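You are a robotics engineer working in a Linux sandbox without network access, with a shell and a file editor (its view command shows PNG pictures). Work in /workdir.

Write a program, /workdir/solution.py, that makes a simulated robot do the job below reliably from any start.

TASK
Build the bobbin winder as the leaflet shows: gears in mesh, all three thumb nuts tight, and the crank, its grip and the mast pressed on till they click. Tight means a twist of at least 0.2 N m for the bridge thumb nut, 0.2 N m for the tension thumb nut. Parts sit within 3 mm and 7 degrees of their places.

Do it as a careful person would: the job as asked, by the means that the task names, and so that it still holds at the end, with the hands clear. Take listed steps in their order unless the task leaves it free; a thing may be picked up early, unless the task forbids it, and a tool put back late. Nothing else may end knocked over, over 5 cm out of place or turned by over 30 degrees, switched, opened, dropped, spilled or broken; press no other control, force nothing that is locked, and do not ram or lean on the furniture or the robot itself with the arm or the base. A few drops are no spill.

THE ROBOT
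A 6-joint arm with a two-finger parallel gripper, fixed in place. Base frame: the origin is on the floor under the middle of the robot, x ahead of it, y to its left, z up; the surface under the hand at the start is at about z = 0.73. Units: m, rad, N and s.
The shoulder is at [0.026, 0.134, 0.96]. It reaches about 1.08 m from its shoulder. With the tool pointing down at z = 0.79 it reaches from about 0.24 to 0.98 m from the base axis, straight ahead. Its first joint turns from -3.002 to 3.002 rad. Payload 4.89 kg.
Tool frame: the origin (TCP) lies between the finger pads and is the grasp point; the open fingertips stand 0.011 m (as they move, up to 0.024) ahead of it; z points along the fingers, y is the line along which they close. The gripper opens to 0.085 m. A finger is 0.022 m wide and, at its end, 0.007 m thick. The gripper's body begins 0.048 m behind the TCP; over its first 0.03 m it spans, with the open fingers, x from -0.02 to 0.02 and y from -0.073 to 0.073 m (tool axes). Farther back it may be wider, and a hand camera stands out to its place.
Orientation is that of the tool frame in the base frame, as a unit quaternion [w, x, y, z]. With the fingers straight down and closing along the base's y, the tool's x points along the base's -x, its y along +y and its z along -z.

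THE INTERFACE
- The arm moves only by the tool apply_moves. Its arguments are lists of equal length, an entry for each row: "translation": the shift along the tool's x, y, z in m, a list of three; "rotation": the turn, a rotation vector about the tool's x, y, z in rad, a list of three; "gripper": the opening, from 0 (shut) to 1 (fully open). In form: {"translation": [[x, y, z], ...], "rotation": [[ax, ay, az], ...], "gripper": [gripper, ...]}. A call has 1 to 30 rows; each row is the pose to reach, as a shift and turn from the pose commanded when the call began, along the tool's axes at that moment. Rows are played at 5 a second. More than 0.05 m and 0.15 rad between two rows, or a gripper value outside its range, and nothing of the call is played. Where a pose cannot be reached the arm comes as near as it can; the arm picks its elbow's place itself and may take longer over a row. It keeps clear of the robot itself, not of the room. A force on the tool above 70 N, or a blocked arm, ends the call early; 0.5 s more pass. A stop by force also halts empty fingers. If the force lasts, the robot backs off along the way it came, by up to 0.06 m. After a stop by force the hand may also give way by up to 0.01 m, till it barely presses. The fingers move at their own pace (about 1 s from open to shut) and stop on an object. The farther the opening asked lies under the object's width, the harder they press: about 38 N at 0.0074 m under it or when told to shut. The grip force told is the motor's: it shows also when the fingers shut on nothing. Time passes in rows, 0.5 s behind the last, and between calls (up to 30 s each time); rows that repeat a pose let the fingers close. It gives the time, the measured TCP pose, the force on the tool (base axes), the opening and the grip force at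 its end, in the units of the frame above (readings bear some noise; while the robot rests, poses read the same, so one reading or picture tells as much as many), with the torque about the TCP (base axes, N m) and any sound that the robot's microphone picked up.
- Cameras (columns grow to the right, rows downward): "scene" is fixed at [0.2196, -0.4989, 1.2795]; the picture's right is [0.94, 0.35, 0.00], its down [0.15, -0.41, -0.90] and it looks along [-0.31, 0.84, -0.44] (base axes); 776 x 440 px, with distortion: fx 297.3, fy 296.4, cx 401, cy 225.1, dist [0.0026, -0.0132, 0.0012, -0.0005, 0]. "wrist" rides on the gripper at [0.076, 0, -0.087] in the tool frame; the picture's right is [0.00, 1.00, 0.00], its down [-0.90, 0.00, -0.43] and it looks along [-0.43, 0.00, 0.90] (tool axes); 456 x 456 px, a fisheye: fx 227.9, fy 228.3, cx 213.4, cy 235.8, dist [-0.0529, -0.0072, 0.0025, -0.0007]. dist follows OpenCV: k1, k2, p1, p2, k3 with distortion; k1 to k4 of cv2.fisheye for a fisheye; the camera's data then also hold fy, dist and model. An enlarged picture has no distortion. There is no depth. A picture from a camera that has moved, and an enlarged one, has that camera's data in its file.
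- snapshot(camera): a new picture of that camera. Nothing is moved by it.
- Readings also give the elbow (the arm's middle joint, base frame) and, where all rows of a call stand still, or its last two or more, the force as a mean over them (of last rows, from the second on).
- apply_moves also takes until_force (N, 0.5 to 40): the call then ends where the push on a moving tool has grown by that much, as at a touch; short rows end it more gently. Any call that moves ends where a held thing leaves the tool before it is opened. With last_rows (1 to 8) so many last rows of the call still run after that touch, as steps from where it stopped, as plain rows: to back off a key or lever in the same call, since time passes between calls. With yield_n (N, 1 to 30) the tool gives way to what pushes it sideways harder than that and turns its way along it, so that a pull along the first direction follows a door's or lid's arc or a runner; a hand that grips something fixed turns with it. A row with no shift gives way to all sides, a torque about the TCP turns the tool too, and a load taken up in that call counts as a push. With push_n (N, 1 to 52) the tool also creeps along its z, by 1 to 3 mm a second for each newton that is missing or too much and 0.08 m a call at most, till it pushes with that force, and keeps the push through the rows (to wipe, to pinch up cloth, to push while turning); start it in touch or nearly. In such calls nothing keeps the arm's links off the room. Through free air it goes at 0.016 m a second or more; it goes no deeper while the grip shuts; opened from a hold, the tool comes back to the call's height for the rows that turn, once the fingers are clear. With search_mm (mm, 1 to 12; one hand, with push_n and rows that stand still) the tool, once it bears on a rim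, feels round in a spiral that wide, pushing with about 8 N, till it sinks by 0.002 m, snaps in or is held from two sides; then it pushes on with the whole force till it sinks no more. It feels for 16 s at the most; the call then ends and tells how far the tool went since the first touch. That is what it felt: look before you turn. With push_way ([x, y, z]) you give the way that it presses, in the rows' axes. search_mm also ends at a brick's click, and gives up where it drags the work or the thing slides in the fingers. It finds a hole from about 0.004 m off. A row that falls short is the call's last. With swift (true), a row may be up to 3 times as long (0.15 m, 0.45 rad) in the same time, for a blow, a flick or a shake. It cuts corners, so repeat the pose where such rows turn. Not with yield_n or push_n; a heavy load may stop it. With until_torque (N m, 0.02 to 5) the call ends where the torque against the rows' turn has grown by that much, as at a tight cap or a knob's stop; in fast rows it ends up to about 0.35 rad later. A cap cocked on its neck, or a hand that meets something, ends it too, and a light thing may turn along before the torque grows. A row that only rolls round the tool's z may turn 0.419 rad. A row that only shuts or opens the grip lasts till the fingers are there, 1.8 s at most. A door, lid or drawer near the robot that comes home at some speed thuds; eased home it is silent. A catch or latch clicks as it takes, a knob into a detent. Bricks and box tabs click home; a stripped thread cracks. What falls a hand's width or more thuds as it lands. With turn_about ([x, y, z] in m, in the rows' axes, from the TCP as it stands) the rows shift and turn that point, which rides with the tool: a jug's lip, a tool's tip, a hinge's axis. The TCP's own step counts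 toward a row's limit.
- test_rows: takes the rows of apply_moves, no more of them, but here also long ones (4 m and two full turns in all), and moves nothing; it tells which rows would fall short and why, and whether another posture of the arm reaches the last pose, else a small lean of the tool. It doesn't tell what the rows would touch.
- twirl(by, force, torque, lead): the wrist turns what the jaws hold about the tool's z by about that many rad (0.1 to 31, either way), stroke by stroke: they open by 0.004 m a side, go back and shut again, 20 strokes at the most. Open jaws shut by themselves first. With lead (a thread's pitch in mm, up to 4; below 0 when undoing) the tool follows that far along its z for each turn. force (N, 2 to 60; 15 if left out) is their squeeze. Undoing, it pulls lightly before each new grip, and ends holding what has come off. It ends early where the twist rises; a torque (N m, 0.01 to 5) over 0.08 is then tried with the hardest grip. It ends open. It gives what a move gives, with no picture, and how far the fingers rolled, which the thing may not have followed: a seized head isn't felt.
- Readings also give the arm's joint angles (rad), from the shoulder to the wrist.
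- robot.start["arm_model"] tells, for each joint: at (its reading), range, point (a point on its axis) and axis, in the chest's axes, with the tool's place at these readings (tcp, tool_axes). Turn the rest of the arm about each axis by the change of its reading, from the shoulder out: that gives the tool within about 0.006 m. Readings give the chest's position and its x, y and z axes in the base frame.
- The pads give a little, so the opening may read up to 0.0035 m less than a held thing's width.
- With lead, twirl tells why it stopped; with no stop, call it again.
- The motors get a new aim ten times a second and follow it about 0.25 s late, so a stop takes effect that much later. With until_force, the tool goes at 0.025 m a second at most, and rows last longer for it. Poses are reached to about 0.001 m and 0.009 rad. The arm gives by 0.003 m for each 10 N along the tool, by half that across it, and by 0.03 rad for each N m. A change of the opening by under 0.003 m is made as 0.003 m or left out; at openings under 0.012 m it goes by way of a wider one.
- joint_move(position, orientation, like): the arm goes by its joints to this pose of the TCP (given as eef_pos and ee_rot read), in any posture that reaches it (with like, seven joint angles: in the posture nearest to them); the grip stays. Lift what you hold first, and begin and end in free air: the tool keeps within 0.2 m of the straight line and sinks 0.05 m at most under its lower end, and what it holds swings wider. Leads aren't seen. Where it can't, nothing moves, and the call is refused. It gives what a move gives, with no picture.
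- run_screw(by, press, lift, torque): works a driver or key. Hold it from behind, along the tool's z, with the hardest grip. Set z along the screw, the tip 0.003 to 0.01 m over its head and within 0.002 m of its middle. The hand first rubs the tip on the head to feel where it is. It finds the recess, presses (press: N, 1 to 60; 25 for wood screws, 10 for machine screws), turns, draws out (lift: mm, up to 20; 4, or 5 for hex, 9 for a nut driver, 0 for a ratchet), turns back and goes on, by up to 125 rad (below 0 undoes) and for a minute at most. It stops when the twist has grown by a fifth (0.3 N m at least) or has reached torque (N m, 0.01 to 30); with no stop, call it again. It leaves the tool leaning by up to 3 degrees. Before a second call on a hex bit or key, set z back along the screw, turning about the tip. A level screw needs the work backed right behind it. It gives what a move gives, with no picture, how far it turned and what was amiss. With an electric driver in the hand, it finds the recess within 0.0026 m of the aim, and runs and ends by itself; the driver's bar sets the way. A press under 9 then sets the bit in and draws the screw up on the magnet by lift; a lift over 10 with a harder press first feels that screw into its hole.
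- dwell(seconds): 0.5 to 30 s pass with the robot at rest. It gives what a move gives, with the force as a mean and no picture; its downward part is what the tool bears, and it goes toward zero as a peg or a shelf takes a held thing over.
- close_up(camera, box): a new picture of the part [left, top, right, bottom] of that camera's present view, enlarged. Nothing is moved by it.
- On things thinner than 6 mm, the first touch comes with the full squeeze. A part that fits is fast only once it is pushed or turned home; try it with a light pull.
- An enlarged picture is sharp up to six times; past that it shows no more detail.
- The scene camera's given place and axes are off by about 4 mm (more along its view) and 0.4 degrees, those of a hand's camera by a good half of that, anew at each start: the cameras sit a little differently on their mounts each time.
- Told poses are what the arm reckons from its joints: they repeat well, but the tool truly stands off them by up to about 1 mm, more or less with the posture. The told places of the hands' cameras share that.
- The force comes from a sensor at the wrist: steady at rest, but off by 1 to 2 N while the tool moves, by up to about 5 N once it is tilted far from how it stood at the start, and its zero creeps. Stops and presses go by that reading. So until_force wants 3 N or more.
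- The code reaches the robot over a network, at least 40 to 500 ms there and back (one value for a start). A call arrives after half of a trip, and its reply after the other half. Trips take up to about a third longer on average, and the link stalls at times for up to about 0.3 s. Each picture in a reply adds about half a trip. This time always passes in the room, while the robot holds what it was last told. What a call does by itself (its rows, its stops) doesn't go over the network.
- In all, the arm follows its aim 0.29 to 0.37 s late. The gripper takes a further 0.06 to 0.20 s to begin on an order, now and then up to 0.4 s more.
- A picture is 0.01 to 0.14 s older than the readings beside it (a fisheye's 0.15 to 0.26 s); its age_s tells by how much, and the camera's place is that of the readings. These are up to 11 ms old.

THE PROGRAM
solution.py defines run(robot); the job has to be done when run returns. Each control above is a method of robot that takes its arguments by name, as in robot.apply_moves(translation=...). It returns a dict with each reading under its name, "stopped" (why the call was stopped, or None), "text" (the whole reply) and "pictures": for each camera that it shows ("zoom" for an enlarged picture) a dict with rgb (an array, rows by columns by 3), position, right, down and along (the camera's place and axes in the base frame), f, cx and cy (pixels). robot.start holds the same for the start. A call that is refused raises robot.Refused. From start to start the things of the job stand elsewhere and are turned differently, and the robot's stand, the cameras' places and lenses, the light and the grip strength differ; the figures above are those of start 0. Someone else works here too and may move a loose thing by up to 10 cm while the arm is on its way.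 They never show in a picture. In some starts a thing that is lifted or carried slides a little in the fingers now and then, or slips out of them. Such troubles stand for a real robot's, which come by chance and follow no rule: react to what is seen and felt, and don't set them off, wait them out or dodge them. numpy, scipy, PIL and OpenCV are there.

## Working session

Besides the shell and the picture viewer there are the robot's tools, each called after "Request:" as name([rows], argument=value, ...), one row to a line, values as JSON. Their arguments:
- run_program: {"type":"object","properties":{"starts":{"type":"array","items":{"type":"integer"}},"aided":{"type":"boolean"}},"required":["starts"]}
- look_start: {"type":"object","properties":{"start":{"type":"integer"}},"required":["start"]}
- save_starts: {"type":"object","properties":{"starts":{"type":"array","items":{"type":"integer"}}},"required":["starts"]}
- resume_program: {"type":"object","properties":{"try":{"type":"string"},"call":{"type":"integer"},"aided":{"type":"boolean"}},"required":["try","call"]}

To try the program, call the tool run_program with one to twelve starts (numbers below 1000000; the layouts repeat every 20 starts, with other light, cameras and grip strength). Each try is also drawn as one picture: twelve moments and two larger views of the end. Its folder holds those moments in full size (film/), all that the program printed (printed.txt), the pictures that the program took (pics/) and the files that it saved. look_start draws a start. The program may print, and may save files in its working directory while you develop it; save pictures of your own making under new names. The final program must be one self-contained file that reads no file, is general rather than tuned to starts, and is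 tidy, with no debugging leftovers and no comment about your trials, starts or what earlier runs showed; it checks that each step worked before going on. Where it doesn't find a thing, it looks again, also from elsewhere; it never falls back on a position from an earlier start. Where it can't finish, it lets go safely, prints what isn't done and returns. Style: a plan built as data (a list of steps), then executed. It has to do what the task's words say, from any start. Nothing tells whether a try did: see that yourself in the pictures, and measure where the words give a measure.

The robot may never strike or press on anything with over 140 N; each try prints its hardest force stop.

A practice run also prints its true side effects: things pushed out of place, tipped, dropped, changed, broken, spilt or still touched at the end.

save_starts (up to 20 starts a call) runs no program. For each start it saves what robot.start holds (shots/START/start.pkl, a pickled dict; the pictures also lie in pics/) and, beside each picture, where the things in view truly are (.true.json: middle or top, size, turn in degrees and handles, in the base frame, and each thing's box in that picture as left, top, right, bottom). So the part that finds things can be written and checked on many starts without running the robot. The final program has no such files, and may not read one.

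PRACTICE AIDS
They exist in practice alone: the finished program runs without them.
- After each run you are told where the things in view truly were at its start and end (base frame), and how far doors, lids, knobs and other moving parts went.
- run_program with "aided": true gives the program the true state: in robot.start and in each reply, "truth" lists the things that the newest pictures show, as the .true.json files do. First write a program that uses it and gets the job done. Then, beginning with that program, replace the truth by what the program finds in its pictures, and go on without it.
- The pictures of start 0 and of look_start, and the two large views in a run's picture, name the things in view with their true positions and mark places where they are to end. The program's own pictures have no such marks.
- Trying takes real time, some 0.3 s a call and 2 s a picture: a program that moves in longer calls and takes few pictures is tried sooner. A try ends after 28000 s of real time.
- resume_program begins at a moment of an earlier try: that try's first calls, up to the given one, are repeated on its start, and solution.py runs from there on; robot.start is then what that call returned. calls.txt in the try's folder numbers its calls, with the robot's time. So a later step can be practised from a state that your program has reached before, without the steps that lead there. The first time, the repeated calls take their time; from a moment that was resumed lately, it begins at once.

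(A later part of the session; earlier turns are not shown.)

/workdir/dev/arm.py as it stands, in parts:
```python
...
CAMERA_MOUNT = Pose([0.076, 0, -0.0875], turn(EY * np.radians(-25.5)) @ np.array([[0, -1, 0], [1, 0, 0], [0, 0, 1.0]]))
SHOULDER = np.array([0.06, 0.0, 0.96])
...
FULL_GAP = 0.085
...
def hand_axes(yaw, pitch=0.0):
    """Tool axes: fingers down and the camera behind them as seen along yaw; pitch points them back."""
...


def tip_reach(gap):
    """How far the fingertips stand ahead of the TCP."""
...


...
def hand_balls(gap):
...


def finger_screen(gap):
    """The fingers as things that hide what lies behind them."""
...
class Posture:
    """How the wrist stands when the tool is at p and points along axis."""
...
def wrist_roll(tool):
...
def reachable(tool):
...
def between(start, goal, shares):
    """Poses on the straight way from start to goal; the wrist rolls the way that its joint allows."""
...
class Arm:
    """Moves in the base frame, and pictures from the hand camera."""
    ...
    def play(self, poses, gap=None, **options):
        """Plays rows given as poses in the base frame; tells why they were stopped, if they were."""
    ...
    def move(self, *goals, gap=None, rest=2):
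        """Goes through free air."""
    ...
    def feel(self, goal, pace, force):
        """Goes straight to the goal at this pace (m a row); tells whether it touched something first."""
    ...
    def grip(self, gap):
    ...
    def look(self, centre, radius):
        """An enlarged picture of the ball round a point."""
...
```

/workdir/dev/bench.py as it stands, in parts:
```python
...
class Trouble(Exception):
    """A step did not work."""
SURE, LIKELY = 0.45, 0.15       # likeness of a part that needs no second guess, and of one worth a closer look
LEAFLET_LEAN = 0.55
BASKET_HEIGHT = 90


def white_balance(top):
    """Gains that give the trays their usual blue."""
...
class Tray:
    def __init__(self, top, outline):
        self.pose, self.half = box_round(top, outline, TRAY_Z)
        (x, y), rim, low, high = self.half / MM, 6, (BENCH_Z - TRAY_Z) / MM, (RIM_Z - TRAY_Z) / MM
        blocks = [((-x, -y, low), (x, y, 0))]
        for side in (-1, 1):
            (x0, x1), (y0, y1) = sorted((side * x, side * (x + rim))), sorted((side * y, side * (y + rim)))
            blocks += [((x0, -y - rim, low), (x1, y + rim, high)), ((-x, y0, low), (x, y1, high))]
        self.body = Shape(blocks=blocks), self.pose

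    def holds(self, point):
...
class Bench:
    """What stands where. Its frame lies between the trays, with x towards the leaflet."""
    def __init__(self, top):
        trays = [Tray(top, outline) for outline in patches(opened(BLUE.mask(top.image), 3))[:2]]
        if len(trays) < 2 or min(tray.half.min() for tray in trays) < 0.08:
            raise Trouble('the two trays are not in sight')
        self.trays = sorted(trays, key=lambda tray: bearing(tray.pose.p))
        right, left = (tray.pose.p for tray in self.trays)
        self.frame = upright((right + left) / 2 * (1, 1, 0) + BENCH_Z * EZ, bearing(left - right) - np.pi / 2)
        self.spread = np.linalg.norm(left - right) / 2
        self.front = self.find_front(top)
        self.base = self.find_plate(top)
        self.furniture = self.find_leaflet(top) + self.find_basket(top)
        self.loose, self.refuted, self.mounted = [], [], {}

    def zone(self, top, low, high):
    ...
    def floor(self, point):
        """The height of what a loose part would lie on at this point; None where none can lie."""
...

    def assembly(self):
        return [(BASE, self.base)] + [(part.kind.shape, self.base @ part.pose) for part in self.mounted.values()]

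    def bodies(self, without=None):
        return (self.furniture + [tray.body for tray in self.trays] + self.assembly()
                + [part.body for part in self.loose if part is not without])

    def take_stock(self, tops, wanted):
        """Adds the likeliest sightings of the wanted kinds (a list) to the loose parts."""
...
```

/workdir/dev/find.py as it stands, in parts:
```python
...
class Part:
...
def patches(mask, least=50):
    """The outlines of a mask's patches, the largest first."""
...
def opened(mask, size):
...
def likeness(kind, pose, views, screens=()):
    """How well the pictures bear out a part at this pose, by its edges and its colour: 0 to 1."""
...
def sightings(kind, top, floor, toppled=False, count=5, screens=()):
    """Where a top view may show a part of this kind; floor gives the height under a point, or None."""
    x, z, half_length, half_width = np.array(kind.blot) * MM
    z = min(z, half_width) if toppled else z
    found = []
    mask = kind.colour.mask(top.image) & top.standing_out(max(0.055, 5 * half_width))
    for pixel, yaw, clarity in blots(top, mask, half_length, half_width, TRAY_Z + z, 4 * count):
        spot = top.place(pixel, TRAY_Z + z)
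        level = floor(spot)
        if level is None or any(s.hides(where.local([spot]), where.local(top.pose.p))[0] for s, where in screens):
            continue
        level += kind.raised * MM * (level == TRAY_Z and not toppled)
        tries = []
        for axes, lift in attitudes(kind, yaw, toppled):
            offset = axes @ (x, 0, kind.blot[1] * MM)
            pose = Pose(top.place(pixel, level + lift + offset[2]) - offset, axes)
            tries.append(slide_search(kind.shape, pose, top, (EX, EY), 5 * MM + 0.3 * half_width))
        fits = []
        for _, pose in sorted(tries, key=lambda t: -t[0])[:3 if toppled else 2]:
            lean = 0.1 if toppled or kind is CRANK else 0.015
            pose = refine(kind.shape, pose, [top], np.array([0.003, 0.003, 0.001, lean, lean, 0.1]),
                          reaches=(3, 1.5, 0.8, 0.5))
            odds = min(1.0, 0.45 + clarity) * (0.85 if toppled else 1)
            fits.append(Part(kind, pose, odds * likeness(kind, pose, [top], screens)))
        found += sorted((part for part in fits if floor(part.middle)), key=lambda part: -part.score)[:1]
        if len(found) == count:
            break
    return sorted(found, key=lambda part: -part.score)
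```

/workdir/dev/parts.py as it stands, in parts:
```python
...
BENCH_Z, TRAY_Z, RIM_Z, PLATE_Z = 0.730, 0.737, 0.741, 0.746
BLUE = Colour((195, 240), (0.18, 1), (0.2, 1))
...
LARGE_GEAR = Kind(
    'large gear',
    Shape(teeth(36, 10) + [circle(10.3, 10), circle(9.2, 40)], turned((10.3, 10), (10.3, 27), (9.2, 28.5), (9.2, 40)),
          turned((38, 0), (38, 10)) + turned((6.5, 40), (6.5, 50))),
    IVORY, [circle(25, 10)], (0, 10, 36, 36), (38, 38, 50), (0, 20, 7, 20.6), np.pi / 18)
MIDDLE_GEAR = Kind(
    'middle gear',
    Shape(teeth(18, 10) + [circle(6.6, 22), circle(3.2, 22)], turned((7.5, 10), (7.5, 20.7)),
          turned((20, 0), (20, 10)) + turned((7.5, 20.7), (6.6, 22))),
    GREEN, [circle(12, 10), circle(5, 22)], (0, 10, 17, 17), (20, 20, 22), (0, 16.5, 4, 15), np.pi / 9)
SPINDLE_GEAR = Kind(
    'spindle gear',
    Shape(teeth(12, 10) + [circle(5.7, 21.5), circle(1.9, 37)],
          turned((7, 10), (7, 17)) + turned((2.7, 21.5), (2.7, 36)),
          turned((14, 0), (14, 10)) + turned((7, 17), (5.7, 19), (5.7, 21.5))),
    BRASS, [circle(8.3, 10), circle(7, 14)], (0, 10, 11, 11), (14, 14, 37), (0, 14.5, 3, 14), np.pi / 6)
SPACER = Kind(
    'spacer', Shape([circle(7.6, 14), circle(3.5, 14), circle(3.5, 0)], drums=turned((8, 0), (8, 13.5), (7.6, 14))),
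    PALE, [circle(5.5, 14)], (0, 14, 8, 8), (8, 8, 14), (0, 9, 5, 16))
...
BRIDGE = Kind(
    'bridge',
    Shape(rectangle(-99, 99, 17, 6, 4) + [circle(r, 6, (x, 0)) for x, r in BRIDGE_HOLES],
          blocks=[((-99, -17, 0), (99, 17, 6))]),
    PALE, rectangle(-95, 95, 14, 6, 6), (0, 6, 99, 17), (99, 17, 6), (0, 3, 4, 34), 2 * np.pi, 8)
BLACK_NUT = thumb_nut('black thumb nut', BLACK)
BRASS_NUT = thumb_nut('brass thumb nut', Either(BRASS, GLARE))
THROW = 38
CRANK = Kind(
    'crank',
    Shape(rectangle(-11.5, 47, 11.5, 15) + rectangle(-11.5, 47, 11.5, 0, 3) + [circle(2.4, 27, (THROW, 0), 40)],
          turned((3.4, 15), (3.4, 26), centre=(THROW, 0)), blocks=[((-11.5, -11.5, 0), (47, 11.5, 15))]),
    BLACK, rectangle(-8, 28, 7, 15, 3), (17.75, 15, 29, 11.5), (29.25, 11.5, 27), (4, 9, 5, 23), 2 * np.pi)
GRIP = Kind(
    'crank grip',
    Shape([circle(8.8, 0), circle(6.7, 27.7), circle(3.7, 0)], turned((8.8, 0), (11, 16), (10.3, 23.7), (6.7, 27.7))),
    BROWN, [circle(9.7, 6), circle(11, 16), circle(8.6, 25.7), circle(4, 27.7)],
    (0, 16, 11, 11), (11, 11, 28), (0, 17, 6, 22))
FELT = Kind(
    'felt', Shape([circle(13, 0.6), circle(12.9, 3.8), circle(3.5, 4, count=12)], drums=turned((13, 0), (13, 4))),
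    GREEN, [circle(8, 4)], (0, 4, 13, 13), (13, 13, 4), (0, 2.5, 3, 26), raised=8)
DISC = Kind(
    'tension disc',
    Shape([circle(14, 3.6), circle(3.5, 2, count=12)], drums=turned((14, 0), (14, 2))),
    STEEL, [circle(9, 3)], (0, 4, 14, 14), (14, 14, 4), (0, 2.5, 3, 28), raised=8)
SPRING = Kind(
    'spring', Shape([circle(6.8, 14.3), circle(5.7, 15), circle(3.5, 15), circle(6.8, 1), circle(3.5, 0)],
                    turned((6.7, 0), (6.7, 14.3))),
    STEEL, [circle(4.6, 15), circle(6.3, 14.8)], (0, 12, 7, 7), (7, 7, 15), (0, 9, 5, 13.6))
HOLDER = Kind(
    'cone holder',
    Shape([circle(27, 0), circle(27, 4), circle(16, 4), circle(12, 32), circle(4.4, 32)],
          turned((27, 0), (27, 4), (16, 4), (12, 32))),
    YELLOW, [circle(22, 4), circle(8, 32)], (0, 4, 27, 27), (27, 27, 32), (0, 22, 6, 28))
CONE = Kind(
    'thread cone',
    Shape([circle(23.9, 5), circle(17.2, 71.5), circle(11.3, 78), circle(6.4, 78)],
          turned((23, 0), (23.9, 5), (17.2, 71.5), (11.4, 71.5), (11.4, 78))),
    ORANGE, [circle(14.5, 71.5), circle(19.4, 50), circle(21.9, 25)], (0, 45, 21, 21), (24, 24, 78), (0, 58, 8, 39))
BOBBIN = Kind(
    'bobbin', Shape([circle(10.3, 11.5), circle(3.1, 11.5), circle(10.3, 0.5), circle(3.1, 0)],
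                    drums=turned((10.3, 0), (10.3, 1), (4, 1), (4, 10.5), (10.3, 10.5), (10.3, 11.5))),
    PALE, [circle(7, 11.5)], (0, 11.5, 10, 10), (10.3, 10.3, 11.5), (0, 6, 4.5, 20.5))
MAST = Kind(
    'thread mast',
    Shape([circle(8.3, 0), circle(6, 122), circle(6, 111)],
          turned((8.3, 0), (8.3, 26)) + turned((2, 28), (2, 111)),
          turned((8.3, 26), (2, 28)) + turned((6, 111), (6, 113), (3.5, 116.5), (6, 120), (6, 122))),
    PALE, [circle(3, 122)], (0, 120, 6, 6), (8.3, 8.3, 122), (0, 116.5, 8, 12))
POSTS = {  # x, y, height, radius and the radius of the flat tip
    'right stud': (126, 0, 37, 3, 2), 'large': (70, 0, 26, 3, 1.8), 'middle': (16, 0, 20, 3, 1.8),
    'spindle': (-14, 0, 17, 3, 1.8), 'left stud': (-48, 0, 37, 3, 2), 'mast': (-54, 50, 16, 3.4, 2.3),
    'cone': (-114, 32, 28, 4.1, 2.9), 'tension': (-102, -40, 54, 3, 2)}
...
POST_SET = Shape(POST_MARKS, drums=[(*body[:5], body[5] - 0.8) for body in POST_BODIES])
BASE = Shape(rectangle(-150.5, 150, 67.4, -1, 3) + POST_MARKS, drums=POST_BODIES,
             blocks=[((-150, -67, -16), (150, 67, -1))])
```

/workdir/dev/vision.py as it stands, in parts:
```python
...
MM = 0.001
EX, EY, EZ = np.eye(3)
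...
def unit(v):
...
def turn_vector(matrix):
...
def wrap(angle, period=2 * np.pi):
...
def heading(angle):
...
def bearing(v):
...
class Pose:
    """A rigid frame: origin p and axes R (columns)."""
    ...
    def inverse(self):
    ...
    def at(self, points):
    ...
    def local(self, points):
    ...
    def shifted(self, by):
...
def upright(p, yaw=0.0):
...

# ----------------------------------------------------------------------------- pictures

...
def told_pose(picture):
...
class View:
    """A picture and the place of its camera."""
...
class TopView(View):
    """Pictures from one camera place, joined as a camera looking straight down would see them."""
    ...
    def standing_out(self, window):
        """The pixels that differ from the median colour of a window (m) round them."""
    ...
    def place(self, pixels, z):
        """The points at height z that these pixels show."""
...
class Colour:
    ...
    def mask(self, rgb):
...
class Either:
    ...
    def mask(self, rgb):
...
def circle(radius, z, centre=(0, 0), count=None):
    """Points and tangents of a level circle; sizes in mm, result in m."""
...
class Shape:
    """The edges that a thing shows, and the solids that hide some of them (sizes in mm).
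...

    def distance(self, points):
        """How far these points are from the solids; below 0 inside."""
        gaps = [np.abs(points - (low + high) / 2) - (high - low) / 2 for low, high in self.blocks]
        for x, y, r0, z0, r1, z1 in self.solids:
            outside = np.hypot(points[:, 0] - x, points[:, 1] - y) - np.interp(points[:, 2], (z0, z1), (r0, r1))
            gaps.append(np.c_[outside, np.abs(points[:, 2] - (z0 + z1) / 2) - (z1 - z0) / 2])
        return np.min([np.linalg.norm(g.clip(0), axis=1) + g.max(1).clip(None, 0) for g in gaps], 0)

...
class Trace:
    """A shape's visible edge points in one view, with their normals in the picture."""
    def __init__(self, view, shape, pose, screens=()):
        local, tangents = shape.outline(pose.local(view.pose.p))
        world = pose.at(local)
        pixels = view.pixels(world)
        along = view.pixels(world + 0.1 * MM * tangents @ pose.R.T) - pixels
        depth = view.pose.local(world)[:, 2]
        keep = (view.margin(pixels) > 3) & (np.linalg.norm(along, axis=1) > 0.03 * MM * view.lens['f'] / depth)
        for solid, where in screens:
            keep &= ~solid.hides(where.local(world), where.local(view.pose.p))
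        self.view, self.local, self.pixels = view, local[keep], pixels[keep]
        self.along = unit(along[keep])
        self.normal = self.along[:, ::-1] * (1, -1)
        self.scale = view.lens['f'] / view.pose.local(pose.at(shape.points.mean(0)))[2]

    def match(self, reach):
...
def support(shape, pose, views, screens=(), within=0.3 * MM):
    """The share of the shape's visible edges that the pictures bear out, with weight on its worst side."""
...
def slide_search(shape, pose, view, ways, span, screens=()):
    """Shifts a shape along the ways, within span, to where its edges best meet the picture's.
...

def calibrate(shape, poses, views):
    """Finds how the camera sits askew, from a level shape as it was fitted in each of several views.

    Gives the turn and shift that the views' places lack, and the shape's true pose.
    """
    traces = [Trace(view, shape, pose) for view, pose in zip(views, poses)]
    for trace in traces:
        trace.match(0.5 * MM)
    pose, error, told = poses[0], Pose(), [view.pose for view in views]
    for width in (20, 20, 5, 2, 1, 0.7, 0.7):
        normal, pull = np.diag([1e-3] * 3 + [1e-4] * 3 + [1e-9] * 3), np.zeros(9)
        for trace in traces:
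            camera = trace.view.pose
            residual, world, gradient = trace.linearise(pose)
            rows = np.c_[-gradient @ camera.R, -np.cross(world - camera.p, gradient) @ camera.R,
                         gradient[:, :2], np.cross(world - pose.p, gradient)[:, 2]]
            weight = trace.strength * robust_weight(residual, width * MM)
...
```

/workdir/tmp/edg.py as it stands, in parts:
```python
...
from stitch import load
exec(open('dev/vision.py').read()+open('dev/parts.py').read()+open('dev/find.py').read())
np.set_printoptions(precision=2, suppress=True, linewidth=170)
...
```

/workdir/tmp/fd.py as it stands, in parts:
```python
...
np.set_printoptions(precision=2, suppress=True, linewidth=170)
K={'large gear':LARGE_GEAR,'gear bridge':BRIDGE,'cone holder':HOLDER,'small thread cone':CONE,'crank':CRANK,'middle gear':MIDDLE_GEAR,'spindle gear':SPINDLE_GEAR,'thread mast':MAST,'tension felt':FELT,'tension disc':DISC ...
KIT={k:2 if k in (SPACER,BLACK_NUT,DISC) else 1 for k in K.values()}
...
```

View /workdir/tmp/a.png

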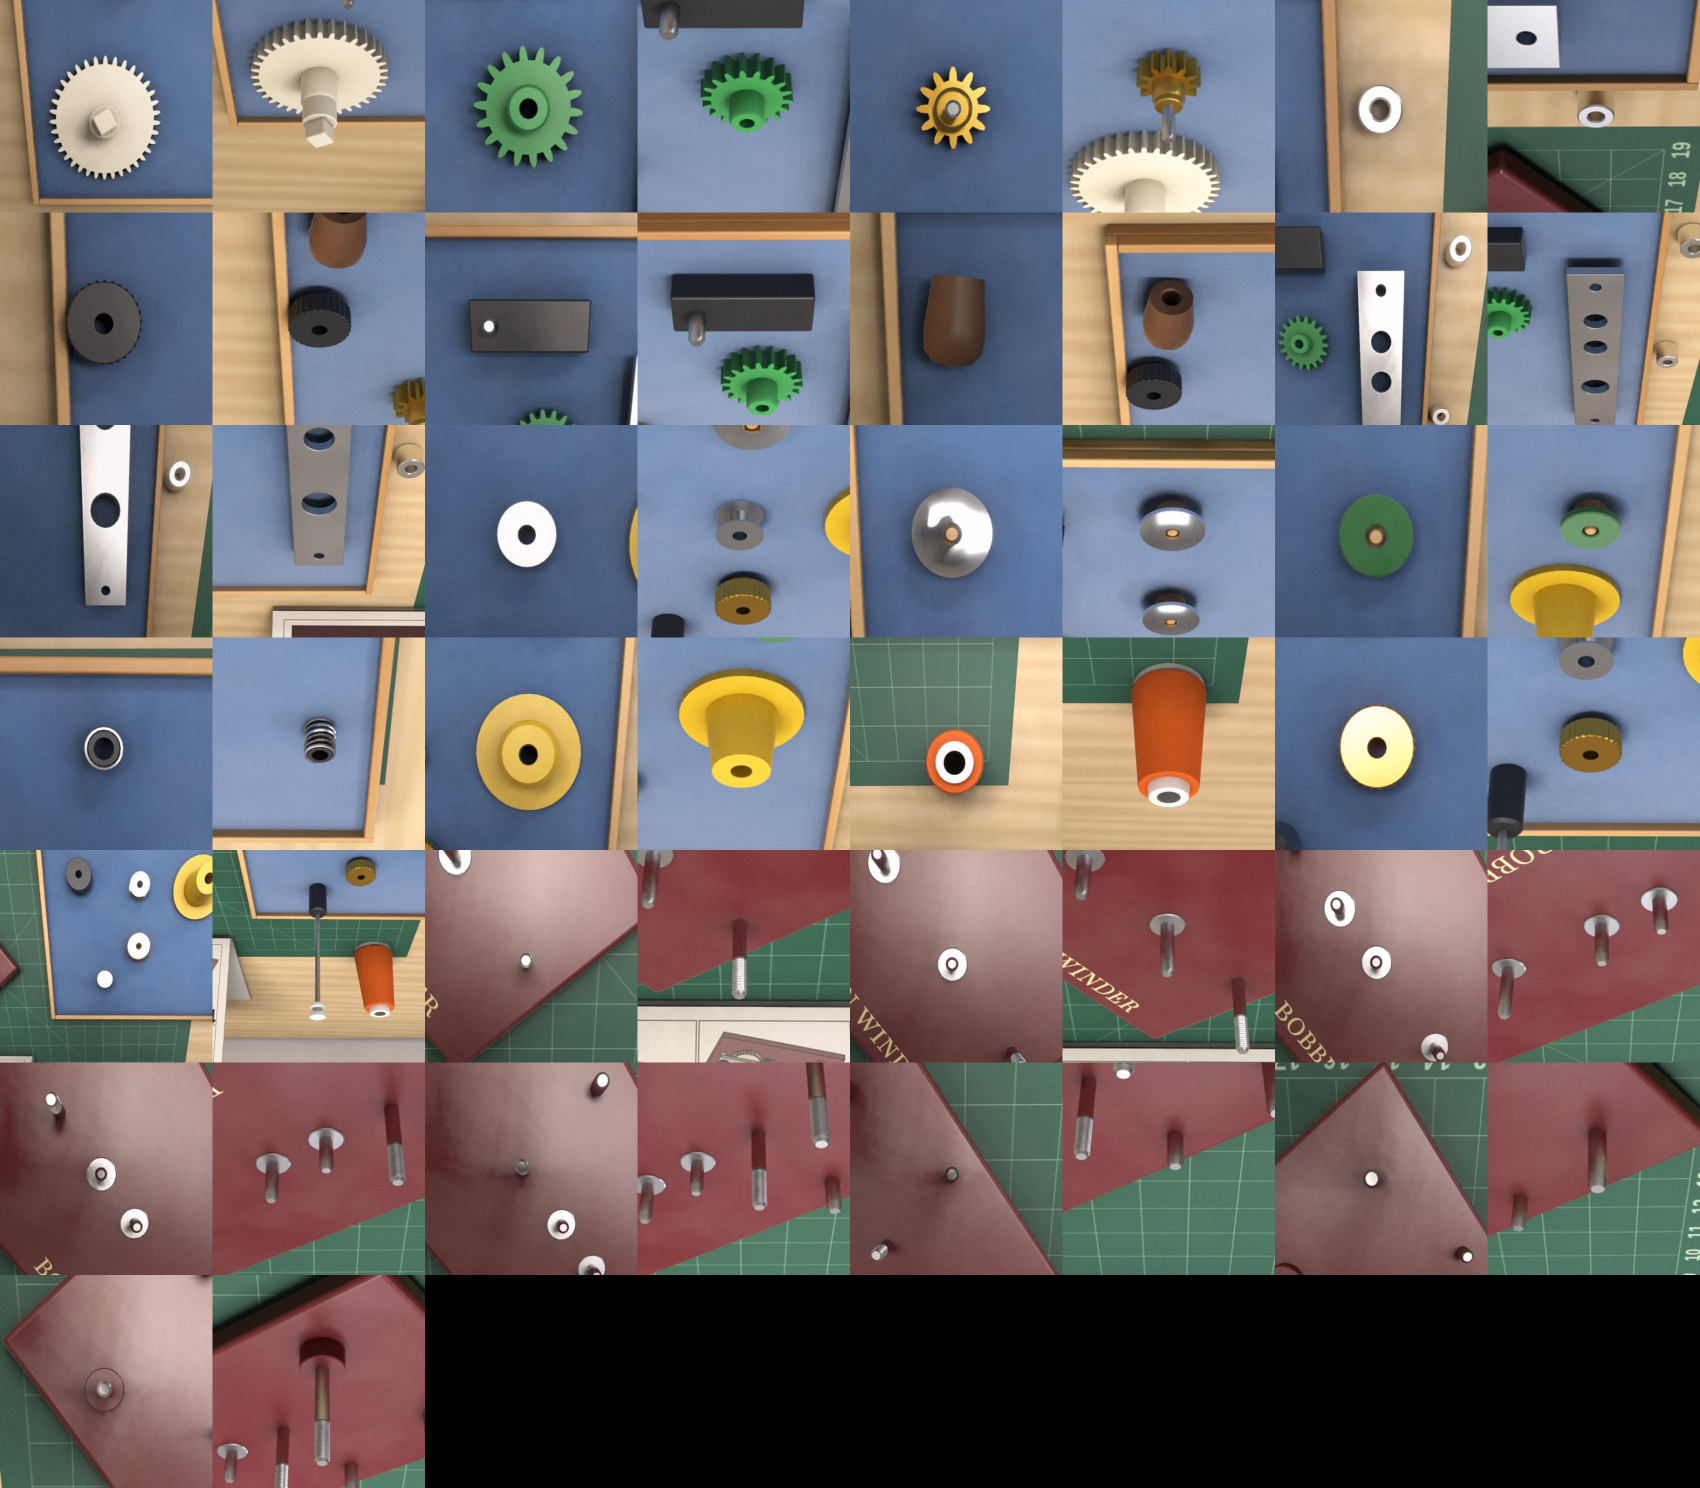

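```bash
cd /workdir && python3 - <<'EOF'
s=open('dev/bench.py').read()
s=s.replace('''        blocks = [((-x, -y, low), (x, y, 0))]
''','''        blocks = []
''')
s=s.replace('''        self.body = Shape(blocks=blocks), self.pose
''','''        self.bodies = [(Shape(blocks=some), self.pose) for some in (blocks, [((-x, -y, low), (x, y, 0))])]
''')
s=s.replace('''        self.loose, self.refuted, self.mounted = [], [], {}
''','''        self.loose, self.refuted, self.rests, self.mounted = [], [], [], {}
''')
s=s.replace('''    def assembly(self):
        return [(BASE, self.base)] + [(part.kind.shape, self.base @ part.pose) for part in self.mounted.values()]

    def bodies(self, without=None):
        return (self.furniture + [tray.body for tray in self.trays] + self.assembly()
                + [part.body for part in self.loose if part is not without])
''','''    def assembly(self, without=None):
        return [(PLATE, self.base), (POST_SET, self.base)] + [
            (part.kind.shape, self.base @ part.pose) for part in self.mounted.values() if part is not without]

    def bodies(self, without=None):
        return ([(BENCH_TOP, self.front)] + self.furniture + self.trays[0].bodies + self.trays[1].bodies + self.rests
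                + self.assembly(without) + [part.body for part in self.loose if part is not without])

    def clearances(self, cloud, without=None):
        """How far a cloud of balls (x, y, z, radius) keeps from each thing; FAR at the most."""
        gaps = []
        for shape, pose in self.bodies(without):
            local, (low, high) = pose.local(cloud[:, :3]), shape.bounds
            near = (np.maximum(low - local, local - high).max(1) < cloud[:, 3] + FAR)
            gaps.append((shape.distance(local[near]) - cloud[near, 3]).min(initial=FAR))
        return np.array(gaps)
''')
s=s.replace('''BASKET_HEIGHT = 90
''','''BASKET_HEIGHT = 90
BENCH_TOP = Shape(blocks=[((-5, -1000, -60), (700, 1000, 0))])
FAR = 0.03
''')
open('dev/bench.py','w').write(s)
s=open('dev/parts.py').read()
s=s.replace('''BASE = Shape(''','''PLATE = Shape(blocks=[((-150, -67, -16), (150, 67, -0.5))])
BASE = Shape(''')
open('dev/parts.py','w').write(s)
s=open('dev/find.py').read()
s=s.replace("top.standing_out(max(0.055, 5 * half_width))","top.standing_out(max(0.055, 5 * half_width, min(0.11, 3.5 * half_length)))")
open('dev/find.py','w').write(s)
s=open('dev/vision.py').read()
s=s.replace('''    def distance(self, points):
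        """How far these points are from the solids; below 0 inside."""
''','''    def distance(self, points):
        """How far these points are from the solids; below 0 inside."""
''')
open('dev/vision.py','w').write(s)
EOF
cat > dev/build.py <<'EOF'


# ----------------------------------------------------------------------------- the plan

@dataclass(frozen=True)
class Step:
    """One part and its place on a host: the base or an earlier step's part (mm, in the host's frame)."""
    name: str
    kind: Kind
    host: str
    place: tuple
    rise: float             # how far above its place the part begins to go over something
    finish: str = 'set'     # 'set', 'screw' or 'press'
    yaw: float = 0.0        # in the base's frame
    period: float = 0.0     # the turn after which its place is the same, if that is not the kind's own


def on_post(name, kind, post, z, finish='set', **more):
    x, y, height = POSTS[post][:3]
    return Step(name, kind, 'base', (x, y, z), height - z, finish, **more)


PLAN = [
    on_post('spindle gear', SPINDLE_GEAR, 'spindle', 0.5),
    on_post('large gear', LARGE_GEAR, 'large', 0.5, period=np.pi / 2),
    on_post('middle gear', MIDDLE_GEAR, 'middle', 0.5, yaw=np.pi / 18),
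    on_post('left spacer', SPACER, 'left stud', 0),
    on_post('right spacer', SPACER, 'right stud', 0),
    Step('bridge', BRIDGE, 'base', (39, 0, 14), 37),
    on_post('left thumb nut', BLACK_NUT, 'left stud', 20, 'screw'),
    on_post('right thumb nut', BLACK_NUT, 'right stud', 20, 'screw'),
    Step('crank', CRANK, 'large gear', (0, 0, 40), 10, 'press'),
    Step('crank grip', GRIP, 'crank', (THROW, 0, 15), 12, 'press'),
    on_post('felt', FELT, 'tension', 10),
    on_post('lower disc', DISC, 'tension', 14),
    on_post('upper disc', DISC, 'tension', 18),
    on_post('spring', SPRING, 'tension', 22),
    on_post('tension thumb nut', BRASS_NUT, 'tension', 37, 'screw'),
    on_post('cone holder', HOLDER, 'cone', 0),
    Step('thread cone', CONE, 'cone holder', (0, 0, 4), 28),
    Step('bobbin', BOBBIN, 'spindle gear', (0, 0, 21.5), 16),
    on_post('thread mast', MAST, 'mast', 0, 'press'),
]


# ----------------------------------------------------------------------------- the builder

TRAVEL_ROOM = 0.014
APPROACH = 0.035
LEVEL = np.radians(5)
GRID = np.radians(15)


@dataclass
class Grasp:
    hold: Pose      # the part's pose in the tool's frame
    gap: float      # the opening with which the fingers come and go
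    cost: float


def crowding(clearances):
    """A cost for coming close to things; infinite for touching one."""
    return np.inf if clearances.min() < 0.3 * MM else float(np.exp(-clearances / (4 * MM)).sum())


def approach(tool, length=APPROACH):
    return [tool.shifted(-tool.axis * back) for back in np.arange(0, length + MM, 0.005)]


class Builder:
    def __init__(self, robot):
        self.arm = Arm(robot)
        self.bench = None
        self.held = None        # the part in the fingers, with its pose in the tool's frame
        self.wanted = []

    # ------------------------------------------------------------------------- getting about

    def clearances(self, tools, gap, without=None, held=None):
        hand = hand_balls(gap)
        if held:
            hull = held.pose.at(held.kind.shape.hull)
            hand = np.vstack([hand, np.c_[hull, np.zeros(len(hull))]])
        cloud = [np.c_[tool.at(hand[:, :3]), hand[:, 3]] for tool in tools]
        return self.bench.clearances(np.vstack(cloud + [Posture(t.p, t.axis).balls for t in tools]), without)

    def travel(self, goal, gap=None):
        """Goes up as far as needed, across, and down to the goal."""
        start = self.arm.pose
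        count = 3 + int(np.linalg.norm(goal.p - start.p) / 0.015 + abs(wrist_roll(goal) - wrist_roll(start)) / 0.15)
        low = max(start.p[2], goal.p[2])
        for z in np.arange(low, max(low + MM, 1.08), 0.015):
            over = [Pose((*pose.p[:2], z), pose.R) for pose in (start, goal)]
            way = between(*over, np.linspace(0, 1, count))
            if all(self.clearances(way, g, held=self.held).min() > TRAVEL_ROOM for g in {self.arm.gap, gap} - {None}):
                break
        self.arm.move(*over, goal, gap=gap)

    def stand_over(self, point, height, yaw, gap=FULL_GAP):
        """Brings the camera as nearly over a point, and the hand as near to this yaw, as it can."""
        inward = unit((SHOULDER - point) * (1, 1, 0))
        options = [(pull * 30 + rise * 10 + abs(off), pull, rise, off) for pull in np.arange(0, 0.3, 0.03)
                   for rise in np.arange(0, 0.2, 0.03) for off in np.arange(-5, 7) * np.pi / 6]
        for _, pull, rise, off in sorted(options):
            axes = hand_axes(yaw + off)
            tool = Pose(point + pull * inward + (height + rise) * EZ - axes @ CAMERA_MOUNT.p, axes)
            if reachable(tool) and self.clearances([tool], gap).min() > TRAVEL_ROOM:
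                return self.travel(tool, gap)
        raise Trouble('there is no place to look from')

    def screens(self, without=None):
        tool = self.arm.pose
        return (self.bench.assembly(without) + [part.body for part in self.bench.loose if part is not without]
                + [(finger_screen(self.arm.gap), tool)] + ([(self.held.kind.shape, tool @ self.held.pose)] if self.held else []))

    # ------------------------------------------------------------------------- taking stock

    def survey(self):
        arm = self.arm
        yaw = np.pi / 4
        high = Pose(heading(yaw) * 0.55 + 1.25 * EZ, hand_axes(yaw))
        arm.move(Pose((*arm.pose.p[:2], 1.1), arm.pose.R), high, gap=FULL_GAP)
        picture = arm.robot.snapshot(camera='wrist')['pictures']['wrist']

        def overview():
            view = View(picture, told_pose(picture), arm.balance)
            return TopView([view], heading(yaw) * 0.636 + TRAY_Z * EZ, 0.7, 0.0025, yaw - np.pi / 2)
        arm.balance = white_balance(overview())
        self.bench = Bench(overview())
        self.find_base()
        self.calibrate()
        tops = []
        for i, tray in enumerate(self.bench.trays):
            tops.append(self.scan(tray.pose.p + 0.03 * self.bench.frame.R[:, 0]))
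            self.bench.trays[i] = Tray(tops[-1], patches(opened(BLUE.mask(tops[-1].image), 5))[0])
        self.bench.take_stock(tops, self.wanted)
        self.bench.rests = [(Shape(blocks=[((-p.kind.size[0], -p.kind.size[1], -8), (*p.kind.size[:2], -2))]), p.pose)
                            for p in self.bench.loose if p.kind.raised and False]

    def scan(self, centre):
        self.stand_over(centre, 0.42, self.bench.frame.yaw)
        return self.arm.scan(centre * (1, 1, 0) + PLATE_Z * EZ, 0.24, 3)

    def find_base(self):
        bench = self.bench
        self.stand_over(bench.base.p, 0.36, bench.frame.yaw)
        view = self.arm.look(bench.base.p, 0.17)
        fits = []
        for end in (0, np.pi):
            tries = [slide_search(BASE, upright(bench.base.p, bench.base.yaw + end + off), view, (EX, EY), 0.025)
                     for off in np.radians(np.arange(-6, 6.1, 1))]
            pose = refine(BASE, max(tries, key=lambda t: t[0])[1], [view], np.array([0.005, 0.005, 0, 0, 0, 0.03]),
                          reaches=(4, 2, 1.5, 1))
            marks = slide_search(POST_SET, pose, view, (EX, EY), 0.004)
            fits.append((marks[0], pose))
        bench.base = max(fits, key=lambda fit: fit[0])[1]

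    def calibrate(self):
        bench, arm = self.bench, self.arm
        views, poses = [], []
        for roll in (0, 2.4, 1.2, -1.2, -2.4):
            axes = Posture(bench.base.p, -EZ).tool(roll).R
            self.travel(Pose(bench.base.p + 0.17 * EZ - 0.03 * axes[:, 0], axes))
            for x in (-0.085, 0, 0.098):
                view = arm.look(bench.base.at([x, 0, 0.02]), 0.065)
                screens = [(finger_screen(arm.gap), arm.pose)]
                pose = slide_search(POST_SET, bench.base, view, (EX, EY), 0.007, screens)[1]
                pose = refine(POST_SET, pose, [view], np.array([0.003, 0.003, 0.003, 0, 0, 0.01]), screens)
                if support(POST_SET, pose, [view], screens) > 0.35:
                    views.append(view)
                    poses.append(pose)
        if len(views) < 5:
            raise Trouble('the posts of the base cannot be made out')
        arm.mount_error, bench.base = calibrate(POST_SET, poses, views, PLATE_Z)

    # ------------------------------------------------------------------------- picking up

    def placements(self, step, hold):
        """The tool's poses that put a part, held so, in its place."""
        seat = self.seat(step)
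        period = step.period or step.kind.period or GRID
        turns = np.arange(round(2 * np.pi / period)) * period
        return [(angle, seat @ upright((0, 0, 0), angle) @ hold.inverse()) for angle in turns]

    def best_placement(self, step, grasp):
        options = []
        for angle, tool in self.placements(step, grasp.hold):
            if reachable(tool):
                cost = crowding(self.clearances(approach(tool, 0.02), grasp.gap))
                options.append((cost + 0.03 * abs(wrist_roll(tool)), angle))
        return min(options, default=(np.inf, 0))

    def choose_grasp(self, part, step):
        kind = part.kind
        x, z, depth, width = np.array(kind.hold) * MM
        up = part.pose.R[2]
        askew = part.pose.tilt > LEVEL
        first = bearing(up) if askew else -part.pose.yaw
        yaws = (0, np.pi) if kind.period > np.pi else first + np.arange(24) * GRID
        options = []
        for pitch in np.radians([0, *[s * a for a in (12, 24, 36, 48, 60, 75, 90) for s in (-1, 1)]]):
            for yaw in yaws:
                axes = hand_axes(yaw, pitch)
                world = part.pose.R @ axes
                lean = np.arccos(np.clip(-world[2, 2], -1, 1))
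                if lean > 0.9:
                    continue
                base = lean + 2 * abs(world[2, 1]) + (1 + 0.3 * abs(pitch)) * (pitch != 0)
                base += 3 * (pitch > 1.1 or pitch < -0.65)
                for shallow in (0, 1.5 * MM, 3 * MM):
                    for offset in (0, -5 * MM, 5 * MM):
                        tool = Pose((x, 0, z), axes) @ Pose((offset, 0, depth - shallow - tip_reach(width)))
                        for room in (10 * MM, 5 * MM):
                            cost = base + 300 * shallow + 120 * abs(offset) + 0.4 * (room < 10 * MM)
                            options.append(Grasp(tool.inverse(), width + room, cost))
        best = Grasp(None, 0, np.inf)
        for grasp in sorted(options, key=lambda grasp: grasp.cost):
            if grasp.cost >= best.cost - 0.3:
                break
            tool = part.pose @ grasp.hold.inverse()
            if reachable(tool) and reachable(tool.shifted(0.1 * EZ - APPROACH * tool.axis)):
                grasp.cost += 0.03 * abs(wrist_roll(tool)) + crowding(self.clearances(approach(tool), grasp.gap, part))
                if kind.period > np.pi and grasp.cost < best.cost:
                    grasp.cost += min(3.0, self.best_placement(step, grasp)[0])
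                best = min(best, grasp, key=lambda grasp: grasp.cost)
        if best.hold is None:
            raise Trouble(f'the fingers cannot get at the {kind.name}')
        return best

    def inspect(self, part, step):
        """Looks at a loose part from above and from its grasp; gives the grasp, or None if the part is not there."""
        kind, arm, bench = part.kind, self.arm, self.bench
        tool = part.pose @ self.choose_grasp(part, step).hold.inverse()
        self.stand_over(part.middle, 0.13 + part.radius, bearing(-tool.R[:, 0]))
        top = arm.scan(part.middle, 0.025 + part.radius, 1)
        screens = self.screens(part)
        seen = sightings(kind, top, bench.floor, False, 2, screens)
        if part.pose.tilt > LEVEL or not seen or seen[0].score < SURE:
            seen += sightings(kind, top, bench.floor, True, 2, screens)
        seen = [other for other in seen if other.score > LIKELY]
        if not seen:
            return None
        part.pose = max(seen, key=lambda other: other.score).pose
        grasp = self.choose_grasp(part, step)
        tool = part.pose @ grasp.hold.inverse()
        self.travel(tool.shifted(-tool.axis * self.standoff(kind)), grasp.gap)
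        view = arm.look(part.middle, 0.008 + part.radius)
        lean = 0.1 if part.pose.tilt > LEVEL or kind is CRANK else 0.01
        pose = slide_search(kind.shape, part.pose, view, [unit(top.pose.p - part.middle)], 0.01, self.screens(part))[1]
        part.pose = refine(kind.shape, pose, [top, view], np.array([0.002, 0.002, 0.003, lean, lean, 0.05]), screens)
        part.score = likeness(kind, part.pose, [top, view], screens)
        return grasp if part.score > LIKELY else None

    def standoff(self, kind):
        x, z, depth, _ = kind.hold
        return (kind.size[2] - z + depth) * MM + 0.018

    def pick(self, part, grasp):
        arm, kind = self.arm, part.kind
        tool = part.pose @ grasp.hold.inverse()
        arm.move(tool.shifted(-tool.axis * (self.standoff(kind) - 0.012)))
        if arm.feel(tool, 0.004, 6):
            raise Trouble(f'the fingers met something on their way to the {kind.name}')
        width = kind.hold[3] * MM
        arm.grip(width - 0.008)
        if not -0.0045 < arm.gap - width < 0.002:
            raise Trouble(f'the fingers did not close on the {kind.name}')
        self.bench.loose.remove(part)
        hold = arm.pose.inverse() @ part.pose
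        self.held = Part(kind, hold.shifted(-EY * hold.at([0, 0, kind.hold[1] * MM])[1]))
        self.held.pose, self.held.score = self.fit_held(np.array([1, 1, 0.05, 10, 10, 50]) * MM)
        arm.move(arm.pose.shifted(0.004 * EZ), arm.pose.shifted(0.025 * EZ), rest=0)

    def fit_held(self, slack):
        arm, kind = self.arm, self.held.kind
        part = Part(kind, arm.pose @ self.held.pose)
        view = arm.look(part.middle, part.radius + 0.005)
        screens = [(finger_screen(arm.gap), arm.pose)]
        pose = refine(kind.shape, part.pose, [view], slack, screens, axes=arm.pose.R)
        return arm.pose.inverse() @ pose, support(kind.shape, pose, [view], screens)

    def set_down(self):
        """Stands the held part on a free spot nearby."""
        arm, bench, held = self.arm, self.bench, self.held
        kind, gap = held.kind, (held.kind.hold[3] + 10) * MM
        radius = kind.size[0] * MM + 0.025
        disc = np.vstack([circle(r, 4)[0] for r in np.arange(5, radius / MM, 8)])
        spots = [bench.front.at((x, y, 0)) for x in np.arange(0.06, 0.36, 0.02) for y in np.arange(-0.5, 0.5, 0.02)]
        for spot in sorted(spots, key=lambda spot: np.linalg.norm(spot - arm.pose.p) + 2 * max(0, np.hypot(*spot[:2]) - 0.75)):
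            level = bench.floor(spot)
            if level not in (BENCH_Z, TRAY_Z):
                continue
            spot[2] = level
            if bench.clearances(np.c_[disc + spot, np.zeros(len(disc))]).min() < 3.5 * MM or any(
                    bench.floor(p) != level for p in disc[::9] + spot):
                continue
            options = []
            for yaw in np.arange(12) * np.pi / 6:
                tool = upright(spot, yaw) @ held.pose.inverse()
                if reachable(tool) and reachable(tool.shifted(0.1 * EZ)):
                    room = self.clearances(approach(tool.shifted(4 * MM * EZ)) + [tool.shifted(0.03 * EZ)], gap)
                    options.append((crowding(room) + 0.1 * abs(wrist_roll(tool) - wrist_roll(arm.pose)), yaw, tool))
            if options and min(options)[0] < 1.5:
                break
        else:
            raise Trouble(f'there is no free spot for the {kind.name}')
        tool = min(options)[2]
        self.travel(tool.shifted(0.02 * EZ))
        arm.feel(tool.shifted(-0.006 * EZ), 0.0015, 4)
        part = Part(kind, upright((*(arm.pose @ held.pose).p[:2], level), min(options)[1]), SURE)
        self.release(gap)
        bench.loose.append(part)

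    def release(self, gap):
        kind = self.held.kind
        self.arm.grip(gap)
        self.held = None
        self.arm.move(self.arm.pose.shifted(-self.arm.pose.axis * self.standoff(kind)))

    def fetch(self, step):
        """Takes a part for this step, upright and square in the fingers."""
        for _ in range(5):
            parts = [part for part in self.bench.loose if part.kind is step.kind]
            if not parts:
                raise Trouble(f'the {step.kind.name} is not to be found')
            part = min(parts, key=lambda part: part.pose.tilt - part.score)
            grasp = self.inspect(part, step)
            if grasp is None:
                raise Trouble(f'the {step.kind.name} is not there')
            self.pick(part, grasp)
            if part.pose.tilt < LEVEL and grasp.hold.tilt > np.pi - LEVEL:
                return grasp
            self.set_down()

    # ------------------------------------------------------------------------- mounting

    def seat(self, step):
        bench = self.bench
        host = Pose() if step.host == 'base' else bench.mounted[step.host].pose
        host = upright(host.p, host.yaw)
        yaw = step.yaw
        if step.kind is CRANK:
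            yaw = wrap(host.yaw, np.pi / 2)
        return bench.base @ upright(host.at(np.array(step.place) * MM), yaw)

    def sight_host(self, step):
        arm, bench = self.arm, self.bench
        seat = self.seat(step)
        if step.host == 'base':
            view = arm.look(seat.p + step.rise * MM * EZ / 2, 0.1 if step.kind is BRIDGE else 0.045)
            screens = self.screens()[2:]
            pose = slide_search(POST_SET, bench.base, view, (EX, EY), 0.003, screens)[1]
            pose = refine(POST_SET, pose, [view], np.array([1, 1, 0, 0, 0, 1]) * MM, screens)
            if support(POST_SET, pose, [view], screens) > 0.3:
                bench.base = pose
        else:
            part = bench.mounted[step.host]
            view = arm.look(seat.p, 0.04)
            pose = refine(part.kind.shape, bench.base @ part.pose, [view], np.array([1, 1, 0.1, 1, 1, 30]) * MM, self.screens(part))
            part.pose = bench.base.inverse() @ pose

    def mount(self, step):
        arm, bench = self.arm, self.bench
        grasp = self.fetch(step)
        grasp.hold = self.held.pose
        cost, angle = self.best_placement(step, grasp)
        if cost == np.inf:
            raise Trouble(f'there is no room to mount the {step.name}')

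        def home():
            return self.seat(step) @ upright((0, 0, 0), angle) @ self.held.pose.inverse()
        tool = home()
        aside = -tool.R[:, 1] * 0.045 if step.kind is BRIDGE else -tool.R[:, 0] * (step.kind.size[0] * MM + 0.02)
        self.travel(tool.shifted(aside + (step.rise + 16) * MM * EZ))
        self.sight_host(step)
        self.travel(home().shifted((step.rise + 16) * MM * EZ))
        self.fit_held(np.array([2, 2, 2, 50, 50, 50]) * MM)
        arm.move(home().shifted((step.rise + 4) * MM * EZ))
        arm.feel(home().shifted(-2 * MM * EZ), 0.0015, 5)
        self.left(home())
        if step.finish == 'screw':
            arm.reply = arm.robot.twirl(by=31, force=15, torque=0.3, lead=1.0)
            for _ in range(6):
                self.left(home())
                if arm.reply['stopped']:
                    break
                arm.reply = arm.robot.twirl(by=31, force=15, torque=0.3, lead=1.0)
        if step.finish == 'press':
            arm.play([arm.pose] * 15, push_n=48)
            self.left(home())
        part = Part(step.kind, bench.base.inverse() @ self.seat(step) @ upright((0, 0, 0), angle))
        self.release(grasp.gap)
        world = Part(step.kind, bench.base @ part.pose)
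        view = arm.look(world.middle, world.radius + 0.01)
        pose = refine(step.kind.shape, world.pose, [view], np.array([0.1, 0.1, 3, 5, 5, 50]) * MM, self.screens())
        part.pose = bench.base.inverse() @ pose
        bench.mounted[step.name] = part
        self.wanted.remove(step.kind)

    def left(self, home):
        return self.arm.pose.p[2] - home.p[2]

    def execute(self, plan):
        self.wanted = [step.kind for step in PLAN]
        self.survey()
        for step in plan:
            self.mount(step)
        self.arm.move(self.arm.pose.shifted(0.08 * EZ))


def run(robot):
    Builder(robot).execute(PLAN)
EOF
python3 - <<'EOF'
s=open('/workdir/dev/vision.py').read()
s=s.replace("def calibrate(shape, poses, views):","def calibrate(shape, poses, views, level):")
s=s.replace("    pose, error, told = poses[0], Pose(), [view.pose for view in views]","    pose, error, told = upright((*poses[0].p[:2], level), poses[0].yaw), Pose(), [view.pose for view in views]")
open('/workdir/dev/vision.py','w').write(s)
EOF
cat > dev/debug.py <<'EOF'


# ============================================================================= development aids (not in the final program)
import os, sys, traceback, time, pickle
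np.set_printoptions(precision=2, suppress=True, linewidth=200)
_S = dict(n=0, tag='survey', truth=[], b=None)
def log(*a):
    _S['f'].write(' '.join(str(x) for x in a) + '\n'); _S['f'].flush()
def _p(pose): return f'{pose.p/MM} yaw {np.degrees(pose.yaw):.1f} tilt {np.degrees(pose.tilt):.1f}'
def _overlay(name, view, bodies, screens=()):
    im = cv2.resize(view.image.clip(0, 255).astype('u1'), None, fx=1, fy=1)
    for shape, pose in bodies:
        for q in Trace(view, shape, pose, screens).pixels: im[int(q[1] + .5), int(q[0] + .5)] = (255, 0, 255)
    _S['n'] += 1
    fn = f"o{_S['n']:03d}_{_S['tag'].replace(' ', '_')}_{name}.jpg"
    cv2.imwrite(fn, im[..., ::-1], [1, 92]); return fn[:4]
_refine = refine
def refine(shape, pose, views, slack, screens=(), *a, **k):
    out = _refine(shape, pose, views, slack, screens, *a, **k)
    who = sys._getframe(1).f_code.co_name
    if who not in ('sightings',):
        fns = [_overlay(who, v, [(shape, out)], screens) for v in views]
        ax = k.get('axes', np.eye(3))
        log(f'  fit {who} {fns[0]} d', (out.p - pose.p) @ ax / MM, 'rot', np.degrees(turn_vector(out.R @ pose.R.T) @ ax),
            'sup', [round(support(shape, out, [v], screens), 2) for v in views], f'z {out.p[2]/MM:.1f}')
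    return out
def _wrap(cls, name, after=None, before=None):
    f = getattr(cls, name)
    def g(self, *a, **k):
        if before: before(self, *a, **k)
        r = f(self, *a, **k)
        if after: after(self, r, *a, **k)
        return r
    setattr(cls, name, g)
def _tag(self, step, *a): _S['tag'] = step.name; log(f'== {step.name} t={self.arm.reply["clock"]} real {time.time()-_S["t0"]:.0f}')
_wrap(Builder, 'mount', before=_tag)
_wrap(Builder, 'calibrate', lambda s, r: log('mount', s.arm.mount_error.p / MM, turn_vector(s.arm.mount_error.R) * 1e3, 'base', _p(s.bench.base)))
_wrap(Builder, 'find_base', lambda s, r: log('rough base', _p(s.bench.base)))
_wrap(Builder, 'left', lambda s, r, home: log(f'  left {r/MM:.2f} side', (s.arm.pose.p - home.p)[:2] / MM))
_wrap(Builder, 'choose_grasp', lambda s, g, part, step: log(f'  grasp {_p(part.pose)} sc {part.score:.2f} cost {g.cost:.2f} gap {g.gap/MM:.0f} pitch {180-np.degrees(g.hold.tilt):.0f} roll {wrist_roll(part.pose @ g.hold.inverse()):.2f}', g.hold.p / MM))
_wrap(Builder, 'best_placement', lambda s, r, *a: log('  placement', np.array(r)))
_wrap(Builder, 'set_down', before=lambda s, *a: log('  set down'))
def _stock(b, r, tops, wanted):
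    for t in tops: _overlay('stock', t, [p.body for p in b.loose])
    log('stock', '; '.join(f'{p.kind.name} {p.score:.2f}' + (f'^{np.degrees(p.pose.tilt):.0f}' if p.pose.tilt > 0.1 else '') for p in b.loose), f'[{len(b.loose)}]')
_wrap(Bench, 'take_stock', _stock)
class _Spy:
    def __init__(s, robot): s.r = robot; s.start = robot.start; s.Refused = robot.Refused; s.n = 0
    def __getattr__(s, name):
        def call(**k):
            r = getattr(s.r, name)(**k); s.n += 1
            if name not in ('close_up', 'snapshot'):
                extra = [l for l in r['text'].split('\n') if l.split(':')[0] not in ('clock', 'eef_pos', 'ee_rot', 'ft_force', 'ft_torque', 'finger_gap', 'grasp_force', 'joint angles', 'elbow', 'chest position', 'chest axes', 'mean force') and l.strip()]
                opts = {a: b for a, b in k.items() if a not in ('translation', 'rotation', 'gripper')}
                still = 'translation' in k and np.abs(k['translation']).max() < 1e-4
                if extra or opts or r['stopped'] or still or np.abs(r['ft_force']).max() > 4:
                    log(f'    #{s.n} {name}', opts, f"t {r['clock']} z {r['eef_pos'][2]/MM:.1f} gap {r['finger_gap']/MM:.1f} gf {r['grasp_force']} F", r['ft_force'], 'T', r['ft_torque'], 'STOP:' if r['stopped'] else '', r['stopped'] or '', '|'.join(extra))
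            return r
        return call
_run = run
def run(robot):
    _S['f'] = open('log.txt', 'w'); _S['t0'] = time.time()
    try:
        _run(_Spy(robot))
    except Exception:
        log(traceback.format_exc()); print(traceback.format_exc()[-400:])
    log('end', f'real {time.time()-_S["t0"]:.0f}')
EOF
cat > dev/build.sh <<'EOF'
#!/bin/bash
# dev/build.sh [extra files] -> solution.py
cd /workdir/dev; cat vision.py parts.py find.py bench.py arm.py build.py "$@" > ../solution.py; python3 -m pyflakes ../solution.py 2>/dev/null | grep -v "imported but\|redefinition"; python3 -c "import runpy; runpy.run_path('/workdir/solution.py')"
EOF
dev/build.sh debug.py; python3 -m pyflakes --version
```

```text
python3.13: No module named pyflakes
```

```bash
cd /workdir && python3 - <<'EOF'
s=open('/workdir/dev/vision.py').read()
s=s.replace("        self.scale = view.lens['f'] / view.pose.local(pose.at(shape.points.mean(0)))[2]\n","        self.scale = view.lens['f'] / (np.median(depth[keep]) if keep.any() else 1.0)\n")
open('/workdir/dev/vision.py','w').write(s)
EOF
dev/build.sh debug.py
```

```text
(no output)
```

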